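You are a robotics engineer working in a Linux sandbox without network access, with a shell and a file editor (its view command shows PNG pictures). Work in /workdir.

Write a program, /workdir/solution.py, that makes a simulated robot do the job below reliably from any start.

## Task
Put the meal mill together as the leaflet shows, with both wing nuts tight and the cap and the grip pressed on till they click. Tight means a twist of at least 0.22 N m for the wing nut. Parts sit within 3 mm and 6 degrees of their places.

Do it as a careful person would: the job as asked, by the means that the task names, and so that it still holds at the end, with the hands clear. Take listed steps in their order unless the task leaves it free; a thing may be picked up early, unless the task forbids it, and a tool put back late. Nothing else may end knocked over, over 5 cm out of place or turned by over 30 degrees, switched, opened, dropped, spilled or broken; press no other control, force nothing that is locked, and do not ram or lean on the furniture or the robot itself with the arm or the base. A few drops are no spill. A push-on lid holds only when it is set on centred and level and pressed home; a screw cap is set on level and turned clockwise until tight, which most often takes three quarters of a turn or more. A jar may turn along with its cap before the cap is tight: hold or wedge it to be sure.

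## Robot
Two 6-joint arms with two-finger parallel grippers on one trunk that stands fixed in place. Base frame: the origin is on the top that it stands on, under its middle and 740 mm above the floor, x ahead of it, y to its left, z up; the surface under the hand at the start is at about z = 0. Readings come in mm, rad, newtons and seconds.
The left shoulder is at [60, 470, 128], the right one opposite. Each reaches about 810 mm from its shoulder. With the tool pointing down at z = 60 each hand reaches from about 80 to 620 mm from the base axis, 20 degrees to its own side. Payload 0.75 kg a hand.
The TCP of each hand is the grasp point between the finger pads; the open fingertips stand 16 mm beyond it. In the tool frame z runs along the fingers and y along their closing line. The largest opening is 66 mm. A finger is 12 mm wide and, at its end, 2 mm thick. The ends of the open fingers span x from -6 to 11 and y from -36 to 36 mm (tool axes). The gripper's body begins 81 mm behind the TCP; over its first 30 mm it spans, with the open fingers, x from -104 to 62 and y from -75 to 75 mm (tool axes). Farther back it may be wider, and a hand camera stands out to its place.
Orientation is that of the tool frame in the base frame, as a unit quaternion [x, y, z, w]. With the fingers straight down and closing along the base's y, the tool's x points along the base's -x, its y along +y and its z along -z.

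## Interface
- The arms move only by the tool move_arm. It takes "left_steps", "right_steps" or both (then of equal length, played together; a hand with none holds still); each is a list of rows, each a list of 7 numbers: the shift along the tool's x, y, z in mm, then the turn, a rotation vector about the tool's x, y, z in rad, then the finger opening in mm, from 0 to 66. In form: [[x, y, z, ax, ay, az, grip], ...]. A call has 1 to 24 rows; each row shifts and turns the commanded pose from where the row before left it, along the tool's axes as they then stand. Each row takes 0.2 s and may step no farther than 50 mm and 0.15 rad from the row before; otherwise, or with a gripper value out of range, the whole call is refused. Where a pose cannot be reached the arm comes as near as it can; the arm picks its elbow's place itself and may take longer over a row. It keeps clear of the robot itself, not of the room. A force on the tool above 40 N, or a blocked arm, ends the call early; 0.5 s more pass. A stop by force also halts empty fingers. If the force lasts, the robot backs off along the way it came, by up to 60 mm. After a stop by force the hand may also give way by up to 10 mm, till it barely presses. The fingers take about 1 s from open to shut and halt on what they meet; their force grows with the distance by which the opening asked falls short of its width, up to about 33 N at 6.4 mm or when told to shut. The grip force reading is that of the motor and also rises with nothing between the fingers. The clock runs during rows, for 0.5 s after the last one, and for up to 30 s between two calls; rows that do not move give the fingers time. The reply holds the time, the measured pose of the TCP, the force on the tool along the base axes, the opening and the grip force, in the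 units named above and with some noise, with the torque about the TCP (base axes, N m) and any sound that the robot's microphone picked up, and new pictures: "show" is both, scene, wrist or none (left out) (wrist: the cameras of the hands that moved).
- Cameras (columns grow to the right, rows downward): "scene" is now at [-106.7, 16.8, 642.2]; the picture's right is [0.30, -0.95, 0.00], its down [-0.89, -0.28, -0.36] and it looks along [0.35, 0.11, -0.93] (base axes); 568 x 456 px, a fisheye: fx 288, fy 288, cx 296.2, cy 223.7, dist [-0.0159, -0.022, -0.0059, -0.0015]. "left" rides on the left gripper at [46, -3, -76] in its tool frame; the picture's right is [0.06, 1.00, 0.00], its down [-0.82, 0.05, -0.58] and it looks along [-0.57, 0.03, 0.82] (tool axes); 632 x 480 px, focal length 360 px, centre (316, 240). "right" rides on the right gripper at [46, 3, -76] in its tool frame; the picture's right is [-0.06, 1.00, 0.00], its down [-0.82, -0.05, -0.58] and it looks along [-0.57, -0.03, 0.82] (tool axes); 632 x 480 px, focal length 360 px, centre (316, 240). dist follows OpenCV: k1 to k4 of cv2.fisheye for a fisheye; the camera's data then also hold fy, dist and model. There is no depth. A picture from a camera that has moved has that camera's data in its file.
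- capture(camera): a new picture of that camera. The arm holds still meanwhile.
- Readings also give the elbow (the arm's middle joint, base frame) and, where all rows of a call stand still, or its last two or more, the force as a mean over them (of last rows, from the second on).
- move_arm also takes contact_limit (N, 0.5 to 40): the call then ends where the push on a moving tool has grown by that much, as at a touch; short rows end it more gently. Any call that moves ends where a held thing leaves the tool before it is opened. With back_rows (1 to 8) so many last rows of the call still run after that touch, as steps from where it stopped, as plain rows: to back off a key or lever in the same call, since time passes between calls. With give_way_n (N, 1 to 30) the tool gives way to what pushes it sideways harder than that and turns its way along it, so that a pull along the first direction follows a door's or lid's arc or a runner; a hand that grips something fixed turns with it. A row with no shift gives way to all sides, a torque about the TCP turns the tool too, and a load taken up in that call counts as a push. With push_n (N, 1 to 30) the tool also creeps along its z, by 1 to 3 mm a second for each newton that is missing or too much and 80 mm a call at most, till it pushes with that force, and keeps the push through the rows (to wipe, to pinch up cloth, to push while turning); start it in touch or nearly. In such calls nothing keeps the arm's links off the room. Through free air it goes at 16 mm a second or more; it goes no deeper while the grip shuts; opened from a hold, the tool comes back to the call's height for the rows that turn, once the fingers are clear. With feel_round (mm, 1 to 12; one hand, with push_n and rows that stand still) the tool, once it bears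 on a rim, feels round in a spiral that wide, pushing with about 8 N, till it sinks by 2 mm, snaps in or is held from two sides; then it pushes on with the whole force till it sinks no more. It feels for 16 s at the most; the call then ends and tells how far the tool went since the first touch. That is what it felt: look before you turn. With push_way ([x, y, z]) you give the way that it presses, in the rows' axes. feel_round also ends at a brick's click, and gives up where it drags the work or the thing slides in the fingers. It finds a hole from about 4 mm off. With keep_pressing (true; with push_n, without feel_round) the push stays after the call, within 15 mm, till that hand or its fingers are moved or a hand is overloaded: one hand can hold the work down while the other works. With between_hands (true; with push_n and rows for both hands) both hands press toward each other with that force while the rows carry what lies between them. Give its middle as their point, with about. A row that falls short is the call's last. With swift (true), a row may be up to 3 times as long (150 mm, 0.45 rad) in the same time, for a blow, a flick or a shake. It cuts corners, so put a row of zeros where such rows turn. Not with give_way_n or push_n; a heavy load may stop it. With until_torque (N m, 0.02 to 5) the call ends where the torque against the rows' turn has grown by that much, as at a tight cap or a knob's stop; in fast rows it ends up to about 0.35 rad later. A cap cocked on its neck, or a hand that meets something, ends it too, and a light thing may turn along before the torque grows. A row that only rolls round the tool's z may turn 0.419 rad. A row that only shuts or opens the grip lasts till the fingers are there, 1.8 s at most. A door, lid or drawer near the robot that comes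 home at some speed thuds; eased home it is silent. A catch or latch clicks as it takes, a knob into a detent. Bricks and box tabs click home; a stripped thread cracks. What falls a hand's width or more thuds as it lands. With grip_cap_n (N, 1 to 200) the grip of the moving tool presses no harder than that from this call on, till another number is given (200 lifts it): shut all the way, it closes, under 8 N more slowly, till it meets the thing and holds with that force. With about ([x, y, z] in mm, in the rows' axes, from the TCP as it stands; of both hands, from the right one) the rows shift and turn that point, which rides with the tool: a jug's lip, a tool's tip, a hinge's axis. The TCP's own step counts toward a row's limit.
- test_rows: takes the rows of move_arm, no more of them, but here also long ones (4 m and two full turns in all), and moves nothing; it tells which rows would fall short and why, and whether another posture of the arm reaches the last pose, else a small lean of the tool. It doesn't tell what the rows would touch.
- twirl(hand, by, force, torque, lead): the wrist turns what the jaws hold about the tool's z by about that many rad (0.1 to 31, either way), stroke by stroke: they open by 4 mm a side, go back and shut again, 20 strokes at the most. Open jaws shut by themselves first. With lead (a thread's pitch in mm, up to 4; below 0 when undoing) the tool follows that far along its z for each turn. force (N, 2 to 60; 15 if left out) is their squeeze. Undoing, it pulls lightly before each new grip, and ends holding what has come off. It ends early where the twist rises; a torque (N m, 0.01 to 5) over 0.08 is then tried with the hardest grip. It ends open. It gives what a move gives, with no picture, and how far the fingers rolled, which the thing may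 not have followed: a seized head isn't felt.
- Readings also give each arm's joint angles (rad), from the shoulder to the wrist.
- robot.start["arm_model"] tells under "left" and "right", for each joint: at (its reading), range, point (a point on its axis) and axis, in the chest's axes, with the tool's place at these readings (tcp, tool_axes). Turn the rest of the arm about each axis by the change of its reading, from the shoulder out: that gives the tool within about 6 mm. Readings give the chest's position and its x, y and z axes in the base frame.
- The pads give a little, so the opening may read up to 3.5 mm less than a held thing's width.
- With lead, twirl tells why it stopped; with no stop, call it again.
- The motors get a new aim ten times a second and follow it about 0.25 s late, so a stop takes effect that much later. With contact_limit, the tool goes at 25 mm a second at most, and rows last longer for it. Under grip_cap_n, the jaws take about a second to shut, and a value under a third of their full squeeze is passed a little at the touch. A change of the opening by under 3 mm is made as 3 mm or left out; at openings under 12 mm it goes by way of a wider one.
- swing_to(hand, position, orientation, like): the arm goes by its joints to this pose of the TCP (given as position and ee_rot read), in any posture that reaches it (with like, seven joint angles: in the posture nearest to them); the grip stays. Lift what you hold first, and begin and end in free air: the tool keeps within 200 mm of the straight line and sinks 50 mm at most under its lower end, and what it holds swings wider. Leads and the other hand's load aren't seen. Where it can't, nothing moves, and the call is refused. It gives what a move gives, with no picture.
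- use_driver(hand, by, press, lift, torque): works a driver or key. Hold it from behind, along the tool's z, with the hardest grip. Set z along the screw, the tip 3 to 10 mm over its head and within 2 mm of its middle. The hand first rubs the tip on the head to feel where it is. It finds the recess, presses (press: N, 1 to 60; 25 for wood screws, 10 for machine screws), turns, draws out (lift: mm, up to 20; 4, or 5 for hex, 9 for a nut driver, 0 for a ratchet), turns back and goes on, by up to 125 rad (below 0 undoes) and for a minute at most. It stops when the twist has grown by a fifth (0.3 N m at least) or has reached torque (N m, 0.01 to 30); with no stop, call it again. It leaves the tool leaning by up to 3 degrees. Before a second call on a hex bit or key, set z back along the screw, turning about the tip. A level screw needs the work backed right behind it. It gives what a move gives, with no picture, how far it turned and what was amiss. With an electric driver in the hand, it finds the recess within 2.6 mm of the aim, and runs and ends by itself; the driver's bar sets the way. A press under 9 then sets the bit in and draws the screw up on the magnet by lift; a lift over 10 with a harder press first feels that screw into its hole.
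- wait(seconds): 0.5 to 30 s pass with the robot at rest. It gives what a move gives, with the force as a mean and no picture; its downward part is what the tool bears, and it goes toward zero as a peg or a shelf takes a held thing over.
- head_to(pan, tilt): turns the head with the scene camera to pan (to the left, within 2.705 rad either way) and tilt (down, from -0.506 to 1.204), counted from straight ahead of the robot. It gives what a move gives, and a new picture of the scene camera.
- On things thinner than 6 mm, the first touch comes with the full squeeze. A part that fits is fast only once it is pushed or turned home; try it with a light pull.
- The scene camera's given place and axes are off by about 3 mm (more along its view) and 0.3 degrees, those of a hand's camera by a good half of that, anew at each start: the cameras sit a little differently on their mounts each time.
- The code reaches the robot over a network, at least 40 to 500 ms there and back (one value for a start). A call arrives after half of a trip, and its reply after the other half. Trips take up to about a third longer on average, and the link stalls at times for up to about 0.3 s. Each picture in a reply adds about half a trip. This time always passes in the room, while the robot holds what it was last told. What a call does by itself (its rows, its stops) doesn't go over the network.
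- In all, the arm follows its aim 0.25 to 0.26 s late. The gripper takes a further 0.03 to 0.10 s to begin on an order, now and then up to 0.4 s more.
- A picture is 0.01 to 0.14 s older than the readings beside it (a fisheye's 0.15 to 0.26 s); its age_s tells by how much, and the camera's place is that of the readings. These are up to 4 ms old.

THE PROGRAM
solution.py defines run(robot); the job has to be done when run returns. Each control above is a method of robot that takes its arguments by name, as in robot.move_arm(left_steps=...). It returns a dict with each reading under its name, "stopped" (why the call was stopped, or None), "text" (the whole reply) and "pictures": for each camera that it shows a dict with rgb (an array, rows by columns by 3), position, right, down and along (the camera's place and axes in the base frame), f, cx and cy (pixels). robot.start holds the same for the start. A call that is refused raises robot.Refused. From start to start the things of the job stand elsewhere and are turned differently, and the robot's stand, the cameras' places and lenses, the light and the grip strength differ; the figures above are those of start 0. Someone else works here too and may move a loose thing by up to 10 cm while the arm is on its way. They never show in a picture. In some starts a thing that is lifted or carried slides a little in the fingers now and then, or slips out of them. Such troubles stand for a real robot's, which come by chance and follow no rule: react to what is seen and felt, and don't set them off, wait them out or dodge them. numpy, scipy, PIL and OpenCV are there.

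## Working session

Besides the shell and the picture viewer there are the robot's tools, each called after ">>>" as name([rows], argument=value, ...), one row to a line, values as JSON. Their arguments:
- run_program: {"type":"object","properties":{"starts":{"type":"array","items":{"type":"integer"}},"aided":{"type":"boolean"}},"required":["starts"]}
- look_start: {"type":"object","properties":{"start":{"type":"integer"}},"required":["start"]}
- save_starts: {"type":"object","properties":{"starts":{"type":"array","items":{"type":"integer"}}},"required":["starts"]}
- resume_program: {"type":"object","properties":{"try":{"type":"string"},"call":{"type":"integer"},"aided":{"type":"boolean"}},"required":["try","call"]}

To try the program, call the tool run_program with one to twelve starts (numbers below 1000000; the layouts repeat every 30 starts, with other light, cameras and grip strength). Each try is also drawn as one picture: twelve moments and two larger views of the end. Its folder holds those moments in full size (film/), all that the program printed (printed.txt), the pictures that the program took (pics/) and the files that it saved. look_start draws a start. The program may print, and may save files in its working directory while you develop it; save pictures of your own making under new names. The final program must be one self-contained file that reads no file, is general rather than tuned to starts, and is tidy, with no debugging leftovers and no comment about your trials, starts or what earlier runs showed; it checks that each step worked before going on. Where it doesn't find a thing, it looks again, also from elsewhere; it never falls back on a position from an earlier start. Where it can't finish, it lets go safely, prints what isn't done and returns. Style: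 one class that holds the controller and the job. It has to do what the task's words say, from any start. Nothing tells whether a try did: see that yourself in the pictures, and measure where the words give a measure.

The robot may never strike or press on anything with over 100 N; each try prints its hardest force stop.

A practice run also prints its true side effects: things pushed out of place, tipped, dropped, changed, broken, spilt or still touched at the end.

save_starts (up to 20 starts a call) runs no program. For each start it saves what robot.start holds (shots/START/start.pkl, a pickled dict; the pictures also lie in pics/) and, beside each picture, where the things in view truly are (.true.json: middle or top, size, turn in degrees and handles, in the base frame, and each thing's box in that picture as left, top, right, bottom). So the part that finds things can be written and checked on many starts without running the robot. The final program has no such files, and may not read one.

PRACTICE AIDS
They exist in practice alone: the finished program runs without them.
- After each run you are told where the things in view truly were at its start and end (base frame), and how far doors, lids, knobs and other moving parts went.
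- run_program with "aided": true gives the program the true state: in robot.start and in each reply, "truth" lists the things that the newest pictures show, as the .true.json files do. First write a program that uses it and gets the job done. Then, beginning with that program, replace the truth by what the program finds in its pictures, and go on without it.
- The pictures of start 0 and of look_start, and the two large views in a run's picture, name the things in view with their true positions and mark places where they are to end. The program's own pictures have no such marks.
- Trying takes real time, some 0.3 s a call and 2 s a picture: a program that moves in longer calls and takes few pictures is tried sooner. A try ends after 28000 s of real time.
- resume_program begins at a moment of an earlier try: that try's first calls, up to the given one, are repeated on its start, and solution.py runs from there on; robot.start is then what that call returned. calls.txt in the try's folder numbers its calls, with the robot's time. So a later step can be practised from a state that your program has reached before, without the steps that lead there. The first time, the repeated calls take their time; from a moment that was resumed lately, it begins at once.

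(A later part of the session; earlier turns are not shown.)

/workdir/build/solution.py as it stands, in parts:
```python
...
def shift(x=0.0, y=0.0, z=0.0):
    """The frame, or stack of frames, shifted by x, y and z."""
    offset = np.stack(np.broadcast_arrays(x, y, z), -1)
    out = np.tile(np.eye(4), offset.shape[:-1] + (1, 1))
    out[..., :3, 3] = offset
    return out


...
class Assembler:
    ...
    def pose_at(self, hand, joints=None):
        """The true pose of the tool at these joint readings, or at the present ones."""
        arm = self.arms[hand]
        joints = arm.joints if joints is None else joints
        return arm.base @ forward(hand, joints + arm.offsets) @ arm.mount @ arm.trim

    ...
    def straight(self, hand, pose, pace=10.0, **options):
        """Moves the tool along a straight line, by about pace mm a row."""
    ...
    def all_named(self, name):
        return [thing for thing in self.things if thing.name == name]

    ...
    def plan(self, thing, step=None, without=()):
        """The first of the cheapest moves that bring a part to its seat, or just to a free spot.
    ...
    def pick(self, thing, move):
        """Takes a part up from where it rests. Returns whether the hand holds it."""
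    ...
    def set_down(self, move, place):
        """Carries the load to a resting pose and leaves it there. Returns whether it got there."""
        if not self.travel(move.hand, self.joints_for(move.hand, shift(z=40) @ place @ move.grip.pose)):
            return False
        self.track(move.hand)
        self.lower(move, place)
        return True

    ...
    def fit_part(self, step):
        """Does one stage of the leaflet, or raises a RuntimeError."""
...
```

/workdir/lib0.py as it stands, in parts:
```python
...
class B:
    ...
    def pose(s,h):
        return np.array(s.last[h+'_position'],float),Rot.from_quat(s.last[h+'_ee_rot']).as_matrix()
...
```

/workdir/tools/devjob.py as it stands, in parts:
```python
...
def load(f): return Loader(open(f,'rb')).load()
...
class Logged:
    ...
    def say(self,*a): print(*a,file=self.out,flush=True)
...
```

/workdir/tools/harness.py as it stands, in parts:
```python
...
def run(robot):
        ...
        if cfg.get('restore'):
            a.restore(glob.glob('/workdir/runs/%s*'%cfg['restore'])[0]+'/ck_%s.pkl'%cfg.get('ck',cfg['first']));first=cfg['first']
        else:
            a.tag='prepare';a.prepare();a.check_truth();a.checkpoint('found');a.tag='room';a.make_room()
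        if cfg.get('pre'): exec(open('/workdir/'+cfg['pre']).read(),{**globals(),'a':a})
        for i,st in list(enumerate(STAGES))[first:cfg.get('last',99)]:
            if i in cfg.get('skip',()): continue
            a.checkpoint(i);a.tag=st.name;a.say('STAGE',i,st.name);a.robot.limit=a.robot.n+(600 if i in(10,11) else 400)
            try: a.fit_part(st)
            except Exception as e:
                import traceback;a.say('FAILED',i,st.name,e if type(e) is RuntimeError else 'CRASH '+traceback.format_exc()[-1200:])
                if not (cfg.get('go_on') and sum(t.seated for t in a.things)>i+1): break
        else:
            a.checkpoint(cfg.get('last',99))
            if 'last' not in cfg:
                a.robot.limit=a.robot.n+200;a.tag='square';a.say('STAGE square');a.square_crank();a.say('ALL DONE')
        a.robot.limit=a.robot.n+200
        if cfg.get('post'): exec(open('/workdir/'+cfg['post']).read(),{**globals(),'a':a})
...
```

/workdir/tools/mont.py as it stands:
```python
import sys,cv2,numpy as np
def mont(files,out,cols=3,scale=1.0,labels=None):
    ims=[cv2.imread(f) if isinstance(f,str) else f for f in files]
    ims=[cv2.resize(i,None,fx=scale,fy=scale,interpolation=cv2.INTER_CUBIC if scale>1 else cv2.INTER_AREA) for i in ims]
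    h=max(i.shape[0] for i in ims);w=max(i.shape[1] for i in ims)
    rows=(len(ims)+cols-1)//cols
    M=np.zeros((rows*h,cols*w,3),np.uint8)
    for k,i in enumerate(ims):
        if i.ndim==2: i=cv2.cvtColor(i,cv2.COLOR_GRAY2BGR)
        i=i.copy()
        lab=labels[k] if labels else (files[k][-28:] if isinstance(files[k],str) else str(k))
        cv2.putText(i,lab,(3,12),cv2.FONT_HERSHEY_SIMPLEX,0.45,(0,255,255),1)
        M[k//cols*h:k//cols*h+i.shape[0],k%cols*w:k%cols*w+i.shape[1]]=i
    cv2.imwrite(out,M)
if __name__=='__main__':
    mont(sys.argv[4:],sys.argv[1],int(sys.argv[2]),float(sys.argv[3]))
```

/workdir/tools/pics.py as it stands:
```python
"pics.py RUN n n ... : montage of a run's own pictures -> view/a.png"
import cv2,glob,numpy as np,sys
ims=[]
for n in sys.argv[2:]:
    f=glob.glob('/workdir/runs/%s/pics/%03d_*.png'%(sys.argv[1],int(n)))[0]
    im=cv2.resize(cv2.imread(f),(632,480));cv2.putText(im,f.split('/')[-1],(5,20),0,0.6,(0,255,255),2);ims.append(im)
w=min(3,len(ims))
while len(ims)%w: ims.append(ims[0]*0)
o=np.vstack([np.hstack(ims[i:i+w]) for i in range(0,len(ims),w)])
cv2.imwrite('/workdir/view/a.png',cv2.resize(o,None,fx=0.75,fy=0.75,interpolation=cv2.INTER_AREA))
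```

View /workdir/runs/040_start88/film.png

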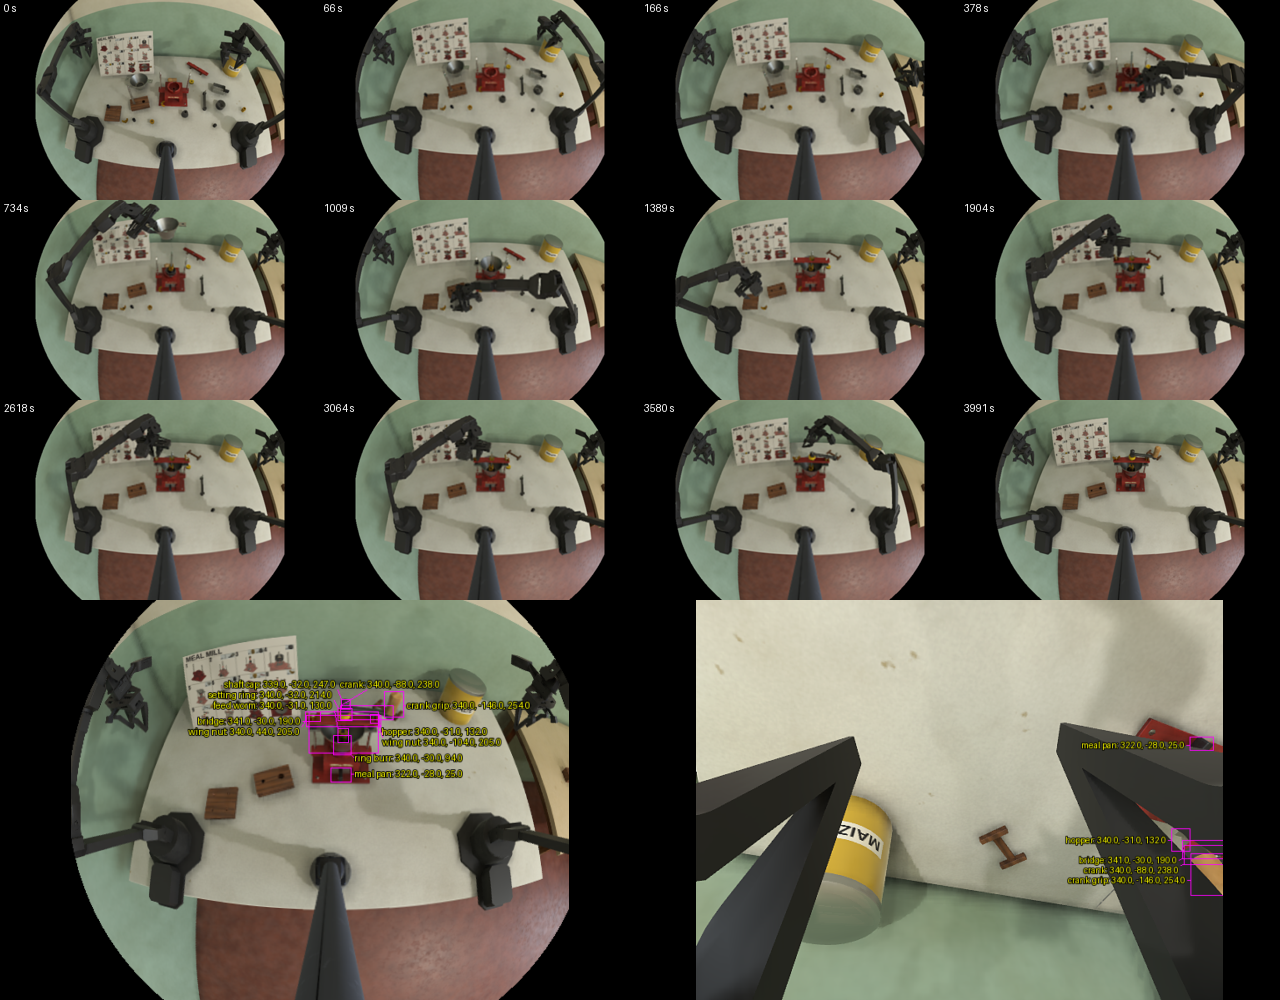

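```bash
cd /workdir && cat > /tmp/capt.py <<'E'
import glob,os,sys,json
run=sys.argv[1];a,b=float(sys.argv[2]),float(sys.argv[3])
calls=[l.split() for l in open(f'/workdir/runs/{run}/calls.txt')]
caps=[c for c in calls if c[3] in('capture','head_to')]
fs=sorted([os.path.basename(f)[:-4] for f in glob.glob(f'/workdir/runs/{run}/pics/*.png')],key=lambda f:int(f.split('_')[0]))[3:]
last=0
for c,f in zip(caps,fs):
    if a<float(c[1])<b: 
        j=json.load(open(f'/workdir/runs/{run}/pics/{f}.json'));print(c[0],'(+%d)'%(int(c[0])-last),c[1],f,[round(x) for x in j['position']],end=' | ')
    last=int(c[0])
E
python /tmp/capt.py 040_start88 1390 3330
```

```text
649 (+3) 1391.0 706_left [252, 304, 175] | 654 (+5) 1403.3 711_left [200, 209, 143] | 665 (+11) 1418.2 722_left [109, 210, 208] | 667 (+2) 1423.2 724_left [179, 347, 176] | 671 (+4) 1435.9 728_left [156, 160, 145] | 681 (+10) 1449.6 738_left [94, 188, 208] | 683 (+2) 1455.0 740_left [221, 288, 175] | 688 (+5) 1466.2 746_left [124, 148, 140] | 696 (+8) 1476.0 754_left [115, 156, 135] | 701 (+5) 1485.5 759_left [240, 47, 196] | 703 (+2) 1491.3 761_right [440, -140, 265] | 705 (+2) 1493.0 763_right [436, -138, 267] | 713 (+8) 1526.3 771_left [241, 44, 183] | 716 (+3) 1529.5 774_left [201, 47, 187] | 718 (+2) 1531.1 776_right [432, -139, 280] | 722 (+4) 1550.7 781_left [305, 86, 333] | 727 (+5) 1562.3 786_left [304, 87, 296] | 760 (+33) 1609.7 819_left [390, 56, 311] | 794 (+34) 1661.4 854_left [381, 44, 304] | 803 (+9) 1690.7 863_left [380, 44, 302] | 812 (+9) 1716.1 873_left [380, 43, 303] | 821 (+9) 1742.8 882_left [385, 51, 305] | 854 (+33) 1791.8 915_left [380, 42, 305] | 887 (+33) 1838.5 949_left [391, 56, 305] | 903 (+16) 1877.5 965_left [378, 39, 300] | 936 (+33) 1923.3 999_left [382, 42, 301] | 945 (+9) 1950.5 1008_left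 [381, 44, 302] | 954 (+9) 1976.9 1017_left [380, 45, 302] | 963 (+9) 1999.5 1026_left [292, 73, 325] | 966 (+3) 2007.3 1030_left [207, 117, 245] | 968 (+2) 2011.6 1032_left [91, -32, 190] | 975 (+7) 2036.7 1039_right [256, 34, 150] | 981 (+6) 2044.8 1045_right [270, 36, 150] | 984 (+3) 2053.7 1048_right [252, -311, 151] | 990 (+6) 2061.6 1054_right [270, -307, 202] | 993 (+3) 2071.5 1057_right [126, -259, 165] | 997 (+4) 2080.7 1061_right [274, -357, 126] | 1005 (+8) 2090.8 1069_right [254, -342, 131] | 1010 (+5) 2100.4 1074_right [239, -93, 264] | 1012 (+2) 2106.4 1076_left [469, 138, 243] | 1015 (+3) 2114.9 1080_left [136, 81, 249] | 1023 (+8) 2134.1 1088_right [241, -90, 247] | 1026 (+3) 2137.3 1091_right [212, -94, 272] | 1028 (+2) 2138.9 1093_left [135, 82, 252] | 1032 (+4) 2155.0 1097_right [305, -127, 325] | 1036 (+4) 2163.7 1101_right [307, -131, 293] | 1043 (+7) 2181.4 1108_right [337, -54, 292] | 1052 (+9) 2208.2 1117_right [337, -54, 295] | 1061 (+9) 2235.6 1127_right [338, -53, 291] | 1070 (+9) 2262.1 1136_right [338, -53, 292] | 1079 (+9) 2288.5 1145_right [338, -53, 292] | 1088 (+9) 2314.0 1154_right [337, -53, 292] | 1097 (+9) 2339.4 1163_right [338, -53, 291] | 1106 (+9) 2366.0 1173_right [337, -54, 291] | 1115 (+9) 2392.6 1182_right [339, -52, 293] | 1124 (+9) 2419.1 1191_right [340, -53, 289] | 1133 (+9) 2444.0 1200_right [340, -53, 288] | 1142 (+9) 2469.3 1209_right [339, -52, 292] | 1159 (+17) 2502.1 1227_right [297, -82, 322] | 1164 (+5) 2517.8 1232_left [307, 82, 321] | 1170 (+6) 2531.8 1238_left [304, 88, 298] | 1178 (+8) 2551.0 1246_left [373, 41, 306] | 1186 (+8) 2573.3 1254_left [375, 43, 308] | 1194 (+8) 2598.2 1262_left [379, 44, 305] | 1202 (+8) 2622.3 1271_left [377, 41, 306] | 1234 (+32) 2666.2 1303_left [381, 49, 304] | 1241 (+7) 2686.8 1310_left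 [377, 44, 303] | 1273 (+32) 2729.1 1342_left [360, 38, 301] | 1280 (+7) 2747.8 1349_left [371, 41, 301] | 1287 (+7) 2768.0 1357_left [373, 41, 304] | 1294 (+7) 2788.3 1364_left [377, 43, 303] | 1301 (+7) 2809.6 1371_left [376, 43, 301] | 1308 (+7) 2829.4 1378_left [377, 43, 304] | 1340 (+32) 2872.9 1410_left [359, 37, 302] | 1347 (+7) 2892.6 1417_left [370, 42, 303] | 1354 (+7) 2912.7 1425_left [374, 42, 302] | 1361 (+7) 2935.1 1432_left [376, 42, 303] | 1417 (+56) 2995.4 1488_left [361, 40, 303] | 1424 (+7) 3014.8 1495_left [371, 42, 302] | 1431 (+7) 3035.6 1502_left [375, 42, 300] | 1465 (+34) 3081.7 1537_left [362, 40, 331] | 1468 (+3) 3090.5 1540_left [301, 82, 327] | 1474 (+6) 3104.2 1546_left [304, 88, 297] | 1481 (+7) 3120.9 1553_left [374, 42, 306] | 1488 (+7) 3142.0 1560_left [376, 43, 308] | 1520 (+32) 3185.3 1592_left [357, 37, 304] | 1527 (+7) 3207.3 1599_left [372, 41, 300] | 1559 (+32) 3249.4 1632_left [359, 39, 305] | 1566 (+7) 3270.7 1639_left [372, 41, 304] | 1598 (+32) 3314.1 1671_left [377, 44, 298] | 
```

```bash
cd /workdir && python /tmp/capt.py 040_start88 3310 3500; python tools/pics.py 040_start88 1246 1254 1262 1271 1303 1310 1342 1349 1357 1364 1371 1378; grep -E "stroke|tight|TRUE wing" runs/037_start58/log.txt | cut -c1-230 | tail -22
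```

```text
1598 (+32) 3314.1 1671_left [377, 44, 298] | 1605 (+7) 3330.3 1678_left [360, 14, 302] | 1612 (+7) 3348.8 1685_left [364, 21, 308] | 1638 (+26) 3381.9 1711_left [354, 86, 323] | 1644 (+6) 3400.1 1718_right [504, -143, 186] | 1646 (+2) 3405.4 1720_right [488, -326, 173] | 1650 (+4) 3414.6 1724_right [462, -149, 130] | 1655 (+5) 3421.3 1729_right [450, -140, 129] | 1661 (+6) 3436.5 1735_right [356, -26, 361] | 1663 (+2) 3442.0 1737_left [392, 186, 276] | 1665 (+2) 3444.8 1739_left [442, 163, 280] | 1670 (+5) 3455.9 1744_right [352, -27, 348] | 1677 (+7) 3463.3 1751_right [352, -25, 316] | 1680 (+3) 3466.7 1754_right [342, -32, 357] | 1682 (+2) 3468.4 1756_left [445, 164, 244] | 1685 (+3) 3482.4 1759_right [362, -242, 245] | 1687 (+2) 3486.9 1761_right [256, -380, 177] | 1691 (+4) 3496.5 1765_right [265, -210, 132] |    902 stroke -1.28..2.69 twist 0.14 [] turns 2.65 d=[-0.8 -1.5  0.8] r=[-0.2  0.3 -0.1] fit 0.00 sc 0.00 open [65.7, 22.0] 
      TRUE wing nut [ 340 -104  209] y-51 t0 ; wing nut [340  44 206] y70 t0
   911 stroke -1.24..2.68 twist 0.07 [] turns 3.15 d=[-0.9 -1.6  0.6] r=[-0.2  0.2 -0.1] fit 0.00 sc 0.00 open [65.7, 22.0] 
      TRUE wing nut [ 340 -104  209] y131 t0 ; wing nut [340  44 206] y70 t0
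   920 stroke -1.26..2.69 twist 0.11 [] turns 3.65 d=[-1.  -1.7  1.4] r=[-0.3  0.2 -0. ] fit 0.00 sc 0.00 open [65.7, 22.0] 
      TRUE wing nut [ 340 -104  208] y-50 t0 ; wing nut [340  44 206] y70 t0
   929 stroke -1.26..2.68 twist 0.06 [] turns 4.15 d=[-0.7 -1.   0.2] r=[-0.1  0.3 -0.1] fit 0.00 sc 0.00 open [65.7, 22.0] 
      TRUE wing nut [ 340 -104  208] y129 t0 ; wing nut [340  44 206] y70 t0
   938 stroke -1.23..2.68 twist 0.10 [] turns 4.65 d=[-0.9 -1.2  0.8] r=[-0.1  0.3 -0.1] fit 0.00 sc 0.00 open [65.7, 22.0] 
      TRUE wing nut [ 340 -104  207] y-50 t0 ; wing nut [340  44 206] y70 t0
   947 stroke -1.26..2.69 twist 0.10 [] turns 5.15 d=[-1.3 -1.1  1. ] r=[-0.1  0.3 -0. ] fit 0.00 sc 0.00 open [65.7, 22.0] 
      TRUE wing nut [ 340 -104  206] y133 t0 ; wing nut [340  44 206] y70 t0
   956 stroke -1.30..2.69 twist 0.08 [] turns 5.65 d=[-0.8 -1.5  0.5] r=[-0.1  0.3 -0.1] fit 0.00 sc 0.00 open [65.7, 22.0] 
      TRUE wing nut [ 340 -104  206] y-47 t0 ; wing nut [340  44 206] y70 t0
   965 stroke -1.30..2.67 twist 0.25 [] turns 6.15 d=[-2.7 -0.7  1.4] r=[-0.1  0.5  0.1] fit 0.00 sc 0.00 open [65.7, 22.0] 
      TRUE wing nut [ 340 -104  205] y137 t0 ; wing nut [340  44 206] y70 t0
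   993 stroke -1.37..0.04 twist 0.58 [-0.03  0.12  0.2   0.27  0.31  0.32  0.3   0.32  0.35  0.32  0.4   0.31  0.42  0.42  0.41  0.43  0.45  0.47  0.43  0.47  0.58] turns 6.23 d=[1.9 0.1 1.6] r=[ 0.6 -0.5 -0.2] fit 0.00 sc 0.00 op
      TRUE wing nut [ 340 -104  205] y108 t0 ; wing nut [340  44 206] y70 t0
  tight True most inf
  1040 stroke -2.24..0.02 twist 0.57 [ 0.01  0.19  0.19  0.23  0.26  0.25  0.27  0.24  0.23  0.29  0.31  0.27  0.27  0.26  0.33  0.26  0.23  0.29  0.25  0.23  0.34  0.25  0.25  0.28 -0.09  0.1   0.43  0.57] turns 6.03 d=[ 1.7 -3.1
      TRUE wing nut [ 340 -104  205] y108 t0 ; wing nut [340  44 205] y-9 t0
  tight True most inf
```

View /workdir/view/a.png

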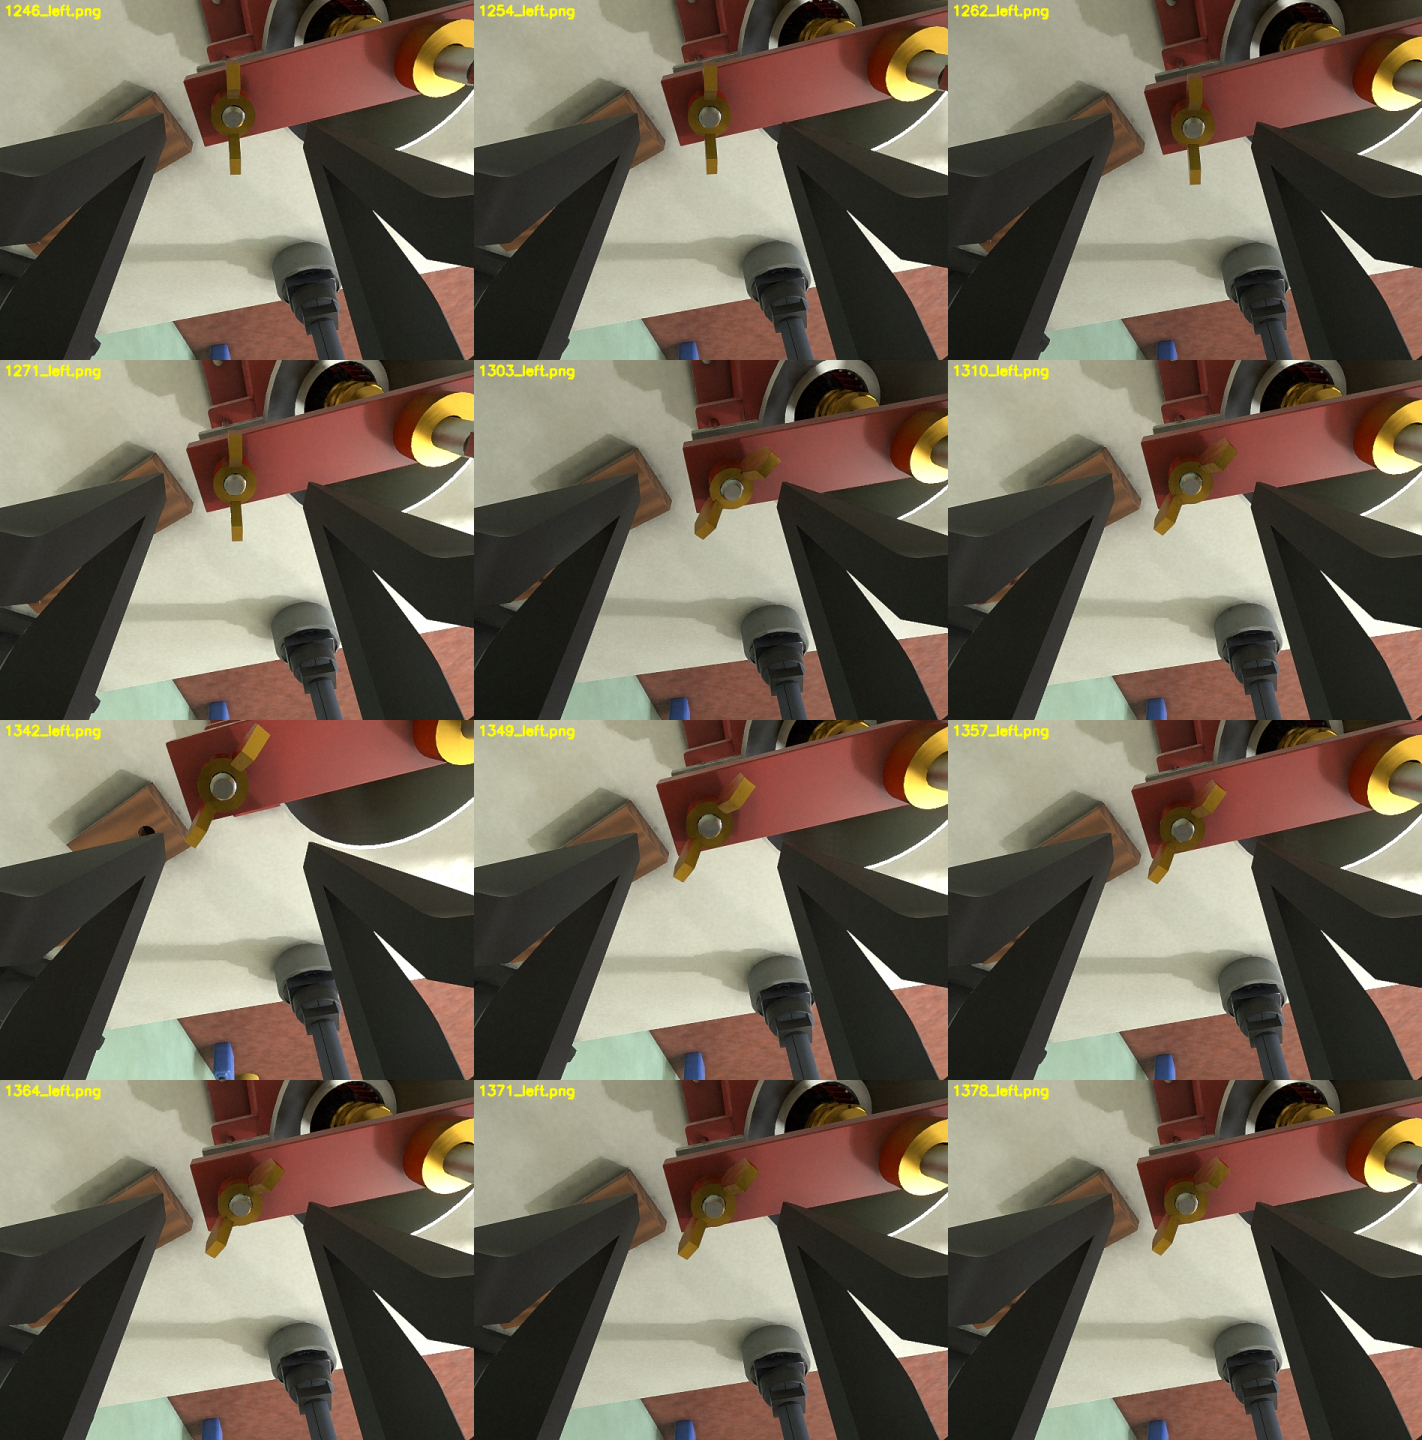

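```bash
cd /workdir && python tools/pics.py 040_start88 1488 1537 1546 1553 1560 1592 1599 1632 1671 1678 1685 1711; sed -n '1598,1640p' runs/040_start88/calls.txt | tr '\n' ';'; grep -h "over lean" runs/03[67]_*/log.txt | awk '{print $4}' | sort -n | uniq -c | tr '\n' ';'
```

```text
1598 3314.1 s capture;1599 3318.2 s move_arm;1600 3319.6 s move_arm;1601 3325.1 s move_arm;1602 3327.5 s move_arm;1603 3328.7 s move_arm;1604 3330.2 s move_arm;1605 3330.3 s capture;1606 3334.8 s move_arm;1607 3336.2 s move_arm;1608 3341.8 s move_arm;1609 3345.9 s move_arm;1610 3347.2 s move_arm;1611 3348.7 s move_arm;1612 3348.8 s capture;1613 3353.3 s move_arm;1614 3355.0 s move_arm;1615 3359.6 s move_arm;1616 3360.4 s move_arm;1617 3361.2 s move_arm;1618 3362.1 s move_arm;1619 3363.1 s move_arm;1620 3363.9 s move_arm;1621 3364.8 s move_arm;1622 3365.6 s move_arm;1623 3366.5 s move_arm;1624 3367.3 s move_arm;1625 3368.1 s move_arm;1626 3369.0 s move_arm;1627 3369.8 s move_arm;1628 3370.8 s move_arm;1629 3371.7 s move_arm;1630 3372.5 s move_arm;1631 3373.3 s move_arm;1632 3374.2 s move_arm;1633 3375.0 s move_arm;1634 3376.4 s move_arm;1635 3378.3 s move_arm;1636 3379.7 s move_arm;1637 3381.8 s move_arm;1638 3381.9 s capture;1639 3385.2 s swing_to;1640 3390.7 s move_arm;     50 0;     11 2;     21 4;      3 6;      1 10;      2 12;      2 18;      1 20;
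```

View /workdir/view/a.png

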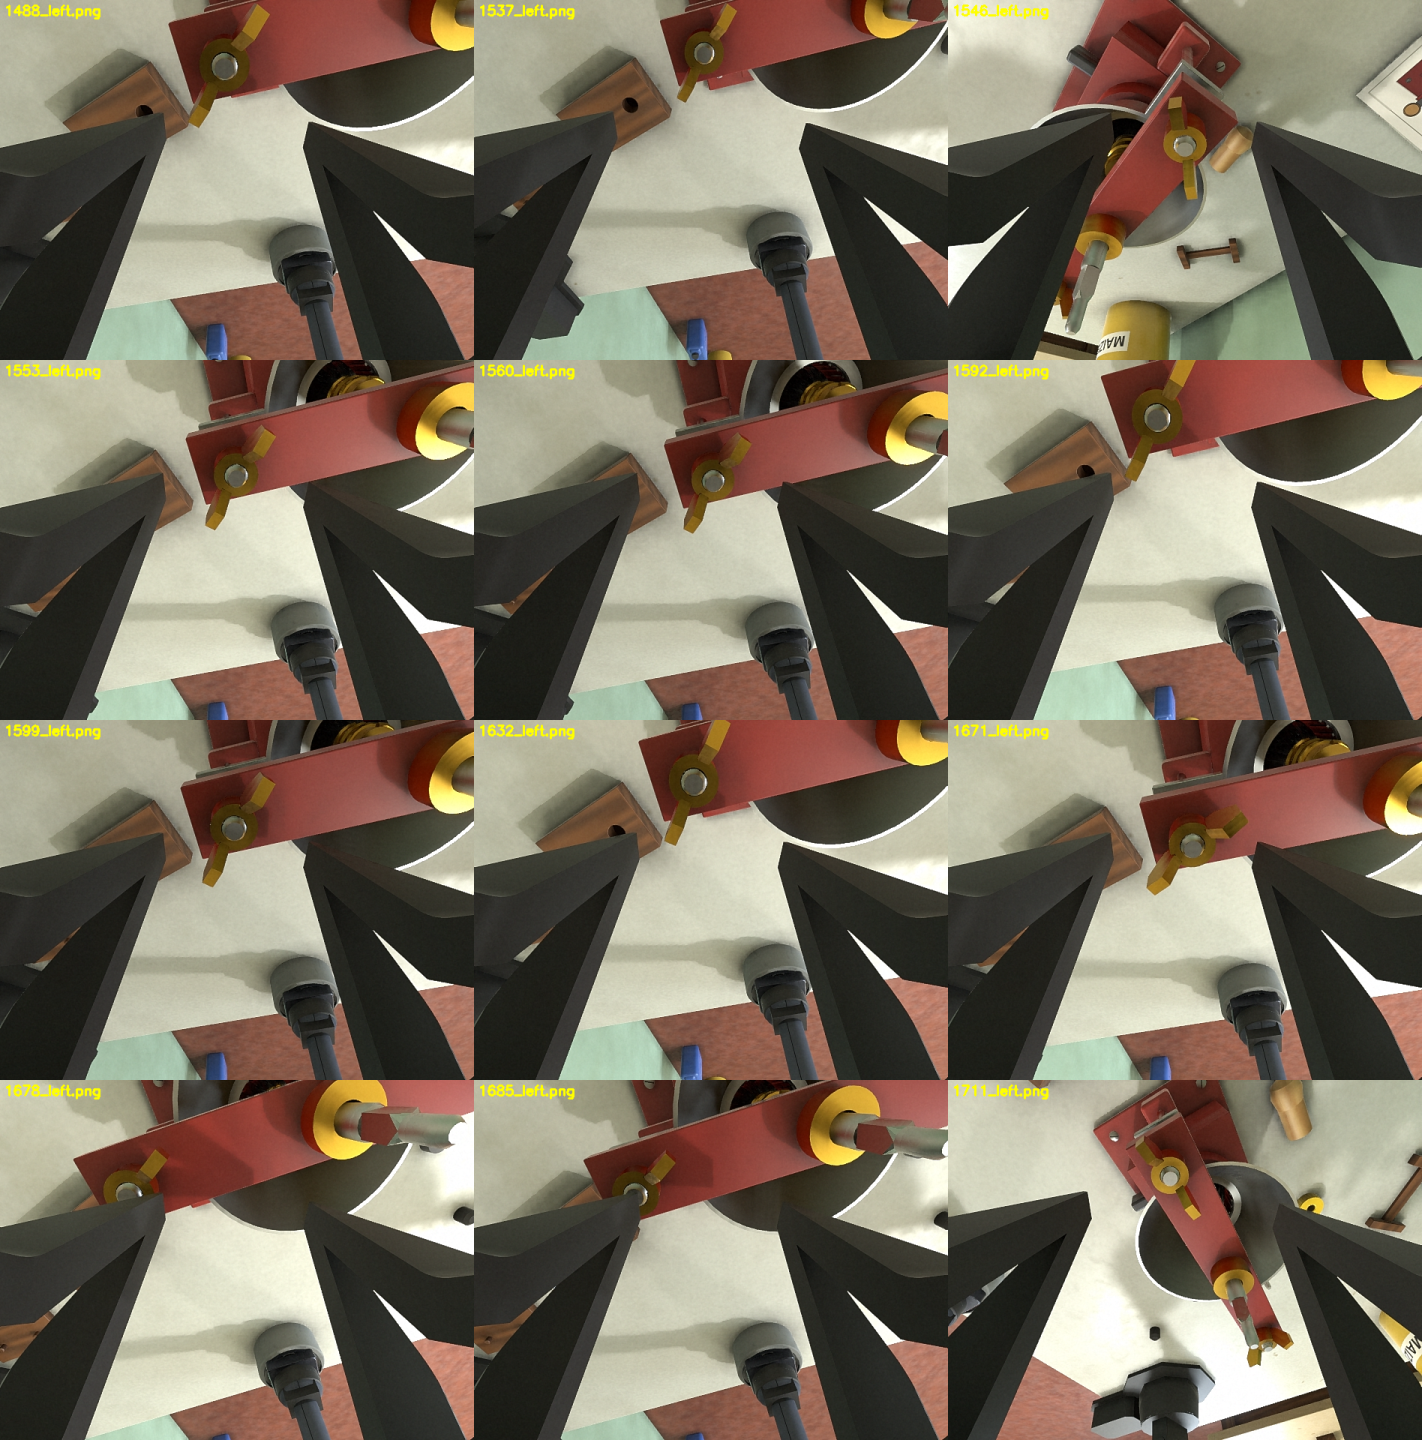

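```bash
cd /workdir && python - <<'E'
s=open('tools/harness.py').read()
s=s.replace("            try: a.fit_part(st)\n","            if str(i) in cfg.get('hooks',{}): exec(open('/workdir/'+cfg['hooks'][str(i)]).read(),{**globals(),'a':a})\n            try: a.fit_part(st)\n")
open('tools/harness.py','w').write(s)
E
cat > tools/steal.py <<'E'
s=max(a.all_named('spacer'),key=lambda t:t.pose[1,3]);keep=s.pose;s.seated=False
move=a.plan(s);h=move.hand;a.arms[h].move=move
if a.pick(s,move):
    a.straight(h,shift(z=25)@a.pose_at(h));a.say('STOLEN',a.set_down(move,move.goal))
s.pose=keep;s.seated=True
E
cp tools/harness.py solution.py; echo '{"skip":[0,2,3,9],"last":12,"hooks":{"8":"tools/steal.py"},"go_on":1}' > cfg.json; head -12 tools/dev.py | cut -c1-200
```

```text
"""dev helpers: load the pieces in src/ as one namespace, draw overlays, fit dimensions"""
import sys,glob,pickle,os,time,json,linecache
sys.path[:0]=['/workdir','/workdir/tools']
SOURCE=''.join(open(_f).read() for _f in sorted(glob.glob(os.environ.get('SRC','/workdir/src')+'/[a-z]_*.py')))
linecache.cache['full.py']=(len(SOURCE),None,SOURCE.splitlines(True),'full.py')
exec(compile(SOURCE,'full.py','exec'))
from mont import mont
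np.set_printoptions(precision=2,suppress=True,linewidth=200)
def cam_pose(p):
    T=shift(*p['position']);T[:3,:3]=Rotation.from_matrix(np.array([p['right'],p['down'],p['along']]).T).as_matrix();return T
def read_pose(r,h):
    T=shift(*r[h+'_position']);T[:3,:3]=Rotation.from_quat(r[h+'_ee_rot']).as_matrix();return T
```

>>> run_program(starts=[88,163], aided=true)

```text
start 88: the program ran to its end; ended at 2133 s after 951 calls; force stops 0; side effects: none; picture: runs/043_start88/film.png
truly, at the start (base frame, mm): meal pan middle [393.0, -352.0, 17.0], turned -16.0 degrees; mill shaft middle [261.0, 196.0, 104.0], turned -73.0 degrees; cone burr middle [214.0, -97.0, 17.0], turned 73.0 degrees; ring burr middle [276.0, -327.0, 14.0], turned -124.0 degrees; feed worm middle [243.0, -497.0, 16.0], turned 110.0 degrees; hopper middle [408.0, 187.0, 33.0], turned -96.0 degrees; spacer middle [235.0, 363.0, 22.0], turned -22.0 degrees; spacer middle [164.0, 187.0, 10.0], turned -111.0 degrees; bridge middle [578.0, -209.0, 17.0], turned -129.0 degrees; bush middle [158.0, 83.0, 11.0], turned -78.0 degrees; setting ring middle [454.0, -154.0, 7.0], turned -74.0 degrees; crank middle [307.0, -225.0, 23.0], turned -7.0 degrees; wing nut middle [272.0, 29.0, 16.0], turned 2.0 degrees; wing nut middle [156.0, 238.0, 8.0], turned 121.0 degrees; crank grip middle [457.0, -22.0, 15.0], turned -83.0 degrees; shaft cap middle [144.0, -270.0, 10.0], turned -103.0 degrees
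truly, at the end (base frame, mm): meal pan middle [393.0, -352.0, 17.0], turned -16.0 degrees; mill shaft middle [340.0, -30.0, 150.0], turned 179.0 degrees; cone burr middle [214.0, -97.0, 17.0], turned 73.0 degrees; ring burr middle [340.0, -30.0, 94.0], turned -90.0 degrees; feed worm middle [243.0, -497.0, 16.0], turned 110.0 degrees; hopper middle [339.0, -30.0, 133.0], turned -90.0 degrees; spacer middle [340.0, -104.0, 174.0], turned -124.0 degrees; bridge middle [341.0, -31.0, 191.0], turned -90.0 degrees; bush middle [158.0, 83.0, 11.0], turned -78.0 degrees; setting ring middle [454.0, -154.0, 7.0], turned -74.0 degrees; crank middle [307.0, -225.0, 23.0], turned -7.0 degrees; wing nut middle [340.0, -104.0, 204.0], turned 167.0 degrees; wing nut middle [340.0, 44.0, 209.0], turned 118.0 degrees; crank grip middle [457.0, -22.0, 15.0], turned -83.0 degrees; shaft cap middle [144.0, -270.0, 10.0], turned -103.0 degrees; peg board middle [197.0, 328.0, 10.0], turned -86.0 degrees
a spacer has come off its post

start 163: the program ran to its end; ended at 2260 s after 982 calls; force stops 0; side effects: none; picture: runs/043_start163/film.png
truly, at the start (base frame, mm): meal pan middle [221.0, -137.0, 17.0], turned 151.0 degrees; mill shaft middle [255.0, 280.0, 104.0], turned -68.0 degrees; cone burr middle [444.0, 59.0, 17.0], turned 110.0 degrees; ring burr middle [89.0, -261.0, 14.0], turned -173.0 degrees; feed worm middle [187.0, -368.0, 16.0], turned -160.0 degrees; hopper middle [419.0, 265.0, 33.0], turned -100.0 degrees; spacer middle [162.0, 387.0, 10.0], turned 41.0 degrees; spacer middle [166.0, 255.0, 10.0], turned 75.0 degrees; bridge middle [522.0, -163.0, 17.0], turned -53.0 degrees; bush middle [532.0, 52.0, 11.0], turned -67.0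 degrees; setting ring middle [450.0, -321.0, 7.0], turned 50.0 degrees; crank middle [329.0, -138.0, 23.0], turned -88.0 degrees; wing nut middle [455.0, 488.0, 8.0], turned 13.0 degrees; wing nut middle [273.0, 83.0, 16.0], turned -63.0 degrees; crank grip middle [387.0, 480.0, 15.0], turned -90.0 degrees; shaft cap middle [302.0, -290.0, 10.0], turned 49.0 degrees
truly, at the end (base frame, mm): meal pan middle [221.0, -137.0, 17.0], turned 151.0 degrees; mill shaft middle [340.0, 70.0, 150.0], turned 0.0 degrees; ring burr middle [340.0, 70.0, 94.0], turned -90.0 degrees; feed worm middle [187.0, -368.0, 16.0], turned -160.0 degrees; hopper middle [339.0, 70.0, 132.0], turned 90.0 degrees; bridge middle [341.0, 71.0, 190.0], turned 90.0 degrees; setting ring middle [450.0, -321.0, 7.0], turned 50.0 degrees; crank middle [329.0, -138.0, 23.0], turned -88.0 degrees; wing nut middle [340.0, 144.0, 205.0], turned 41.0 degrees; wing nut middle [340.0, -4.0, 205.0], turned -41.0 degrees; crank grip middle [387.0, 480.0, 15.0], turned -90.0 degrees; shaft cap middle [302.0, -290.0, 10.0], turned 49.0 degrees; peg board middle [255.0, 400.0, 10.0], turned -90.0 degrees; shaft block middle [265.0, 254.0, 13.0], turned -67.0 degrees; leaflet middle [612.0, 443.0, 133.0], turned -89.0 degrees; maize tin middle [610.0, -400.0, 88.0], turned -102.0 degrees
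a spacer has come off its post
```

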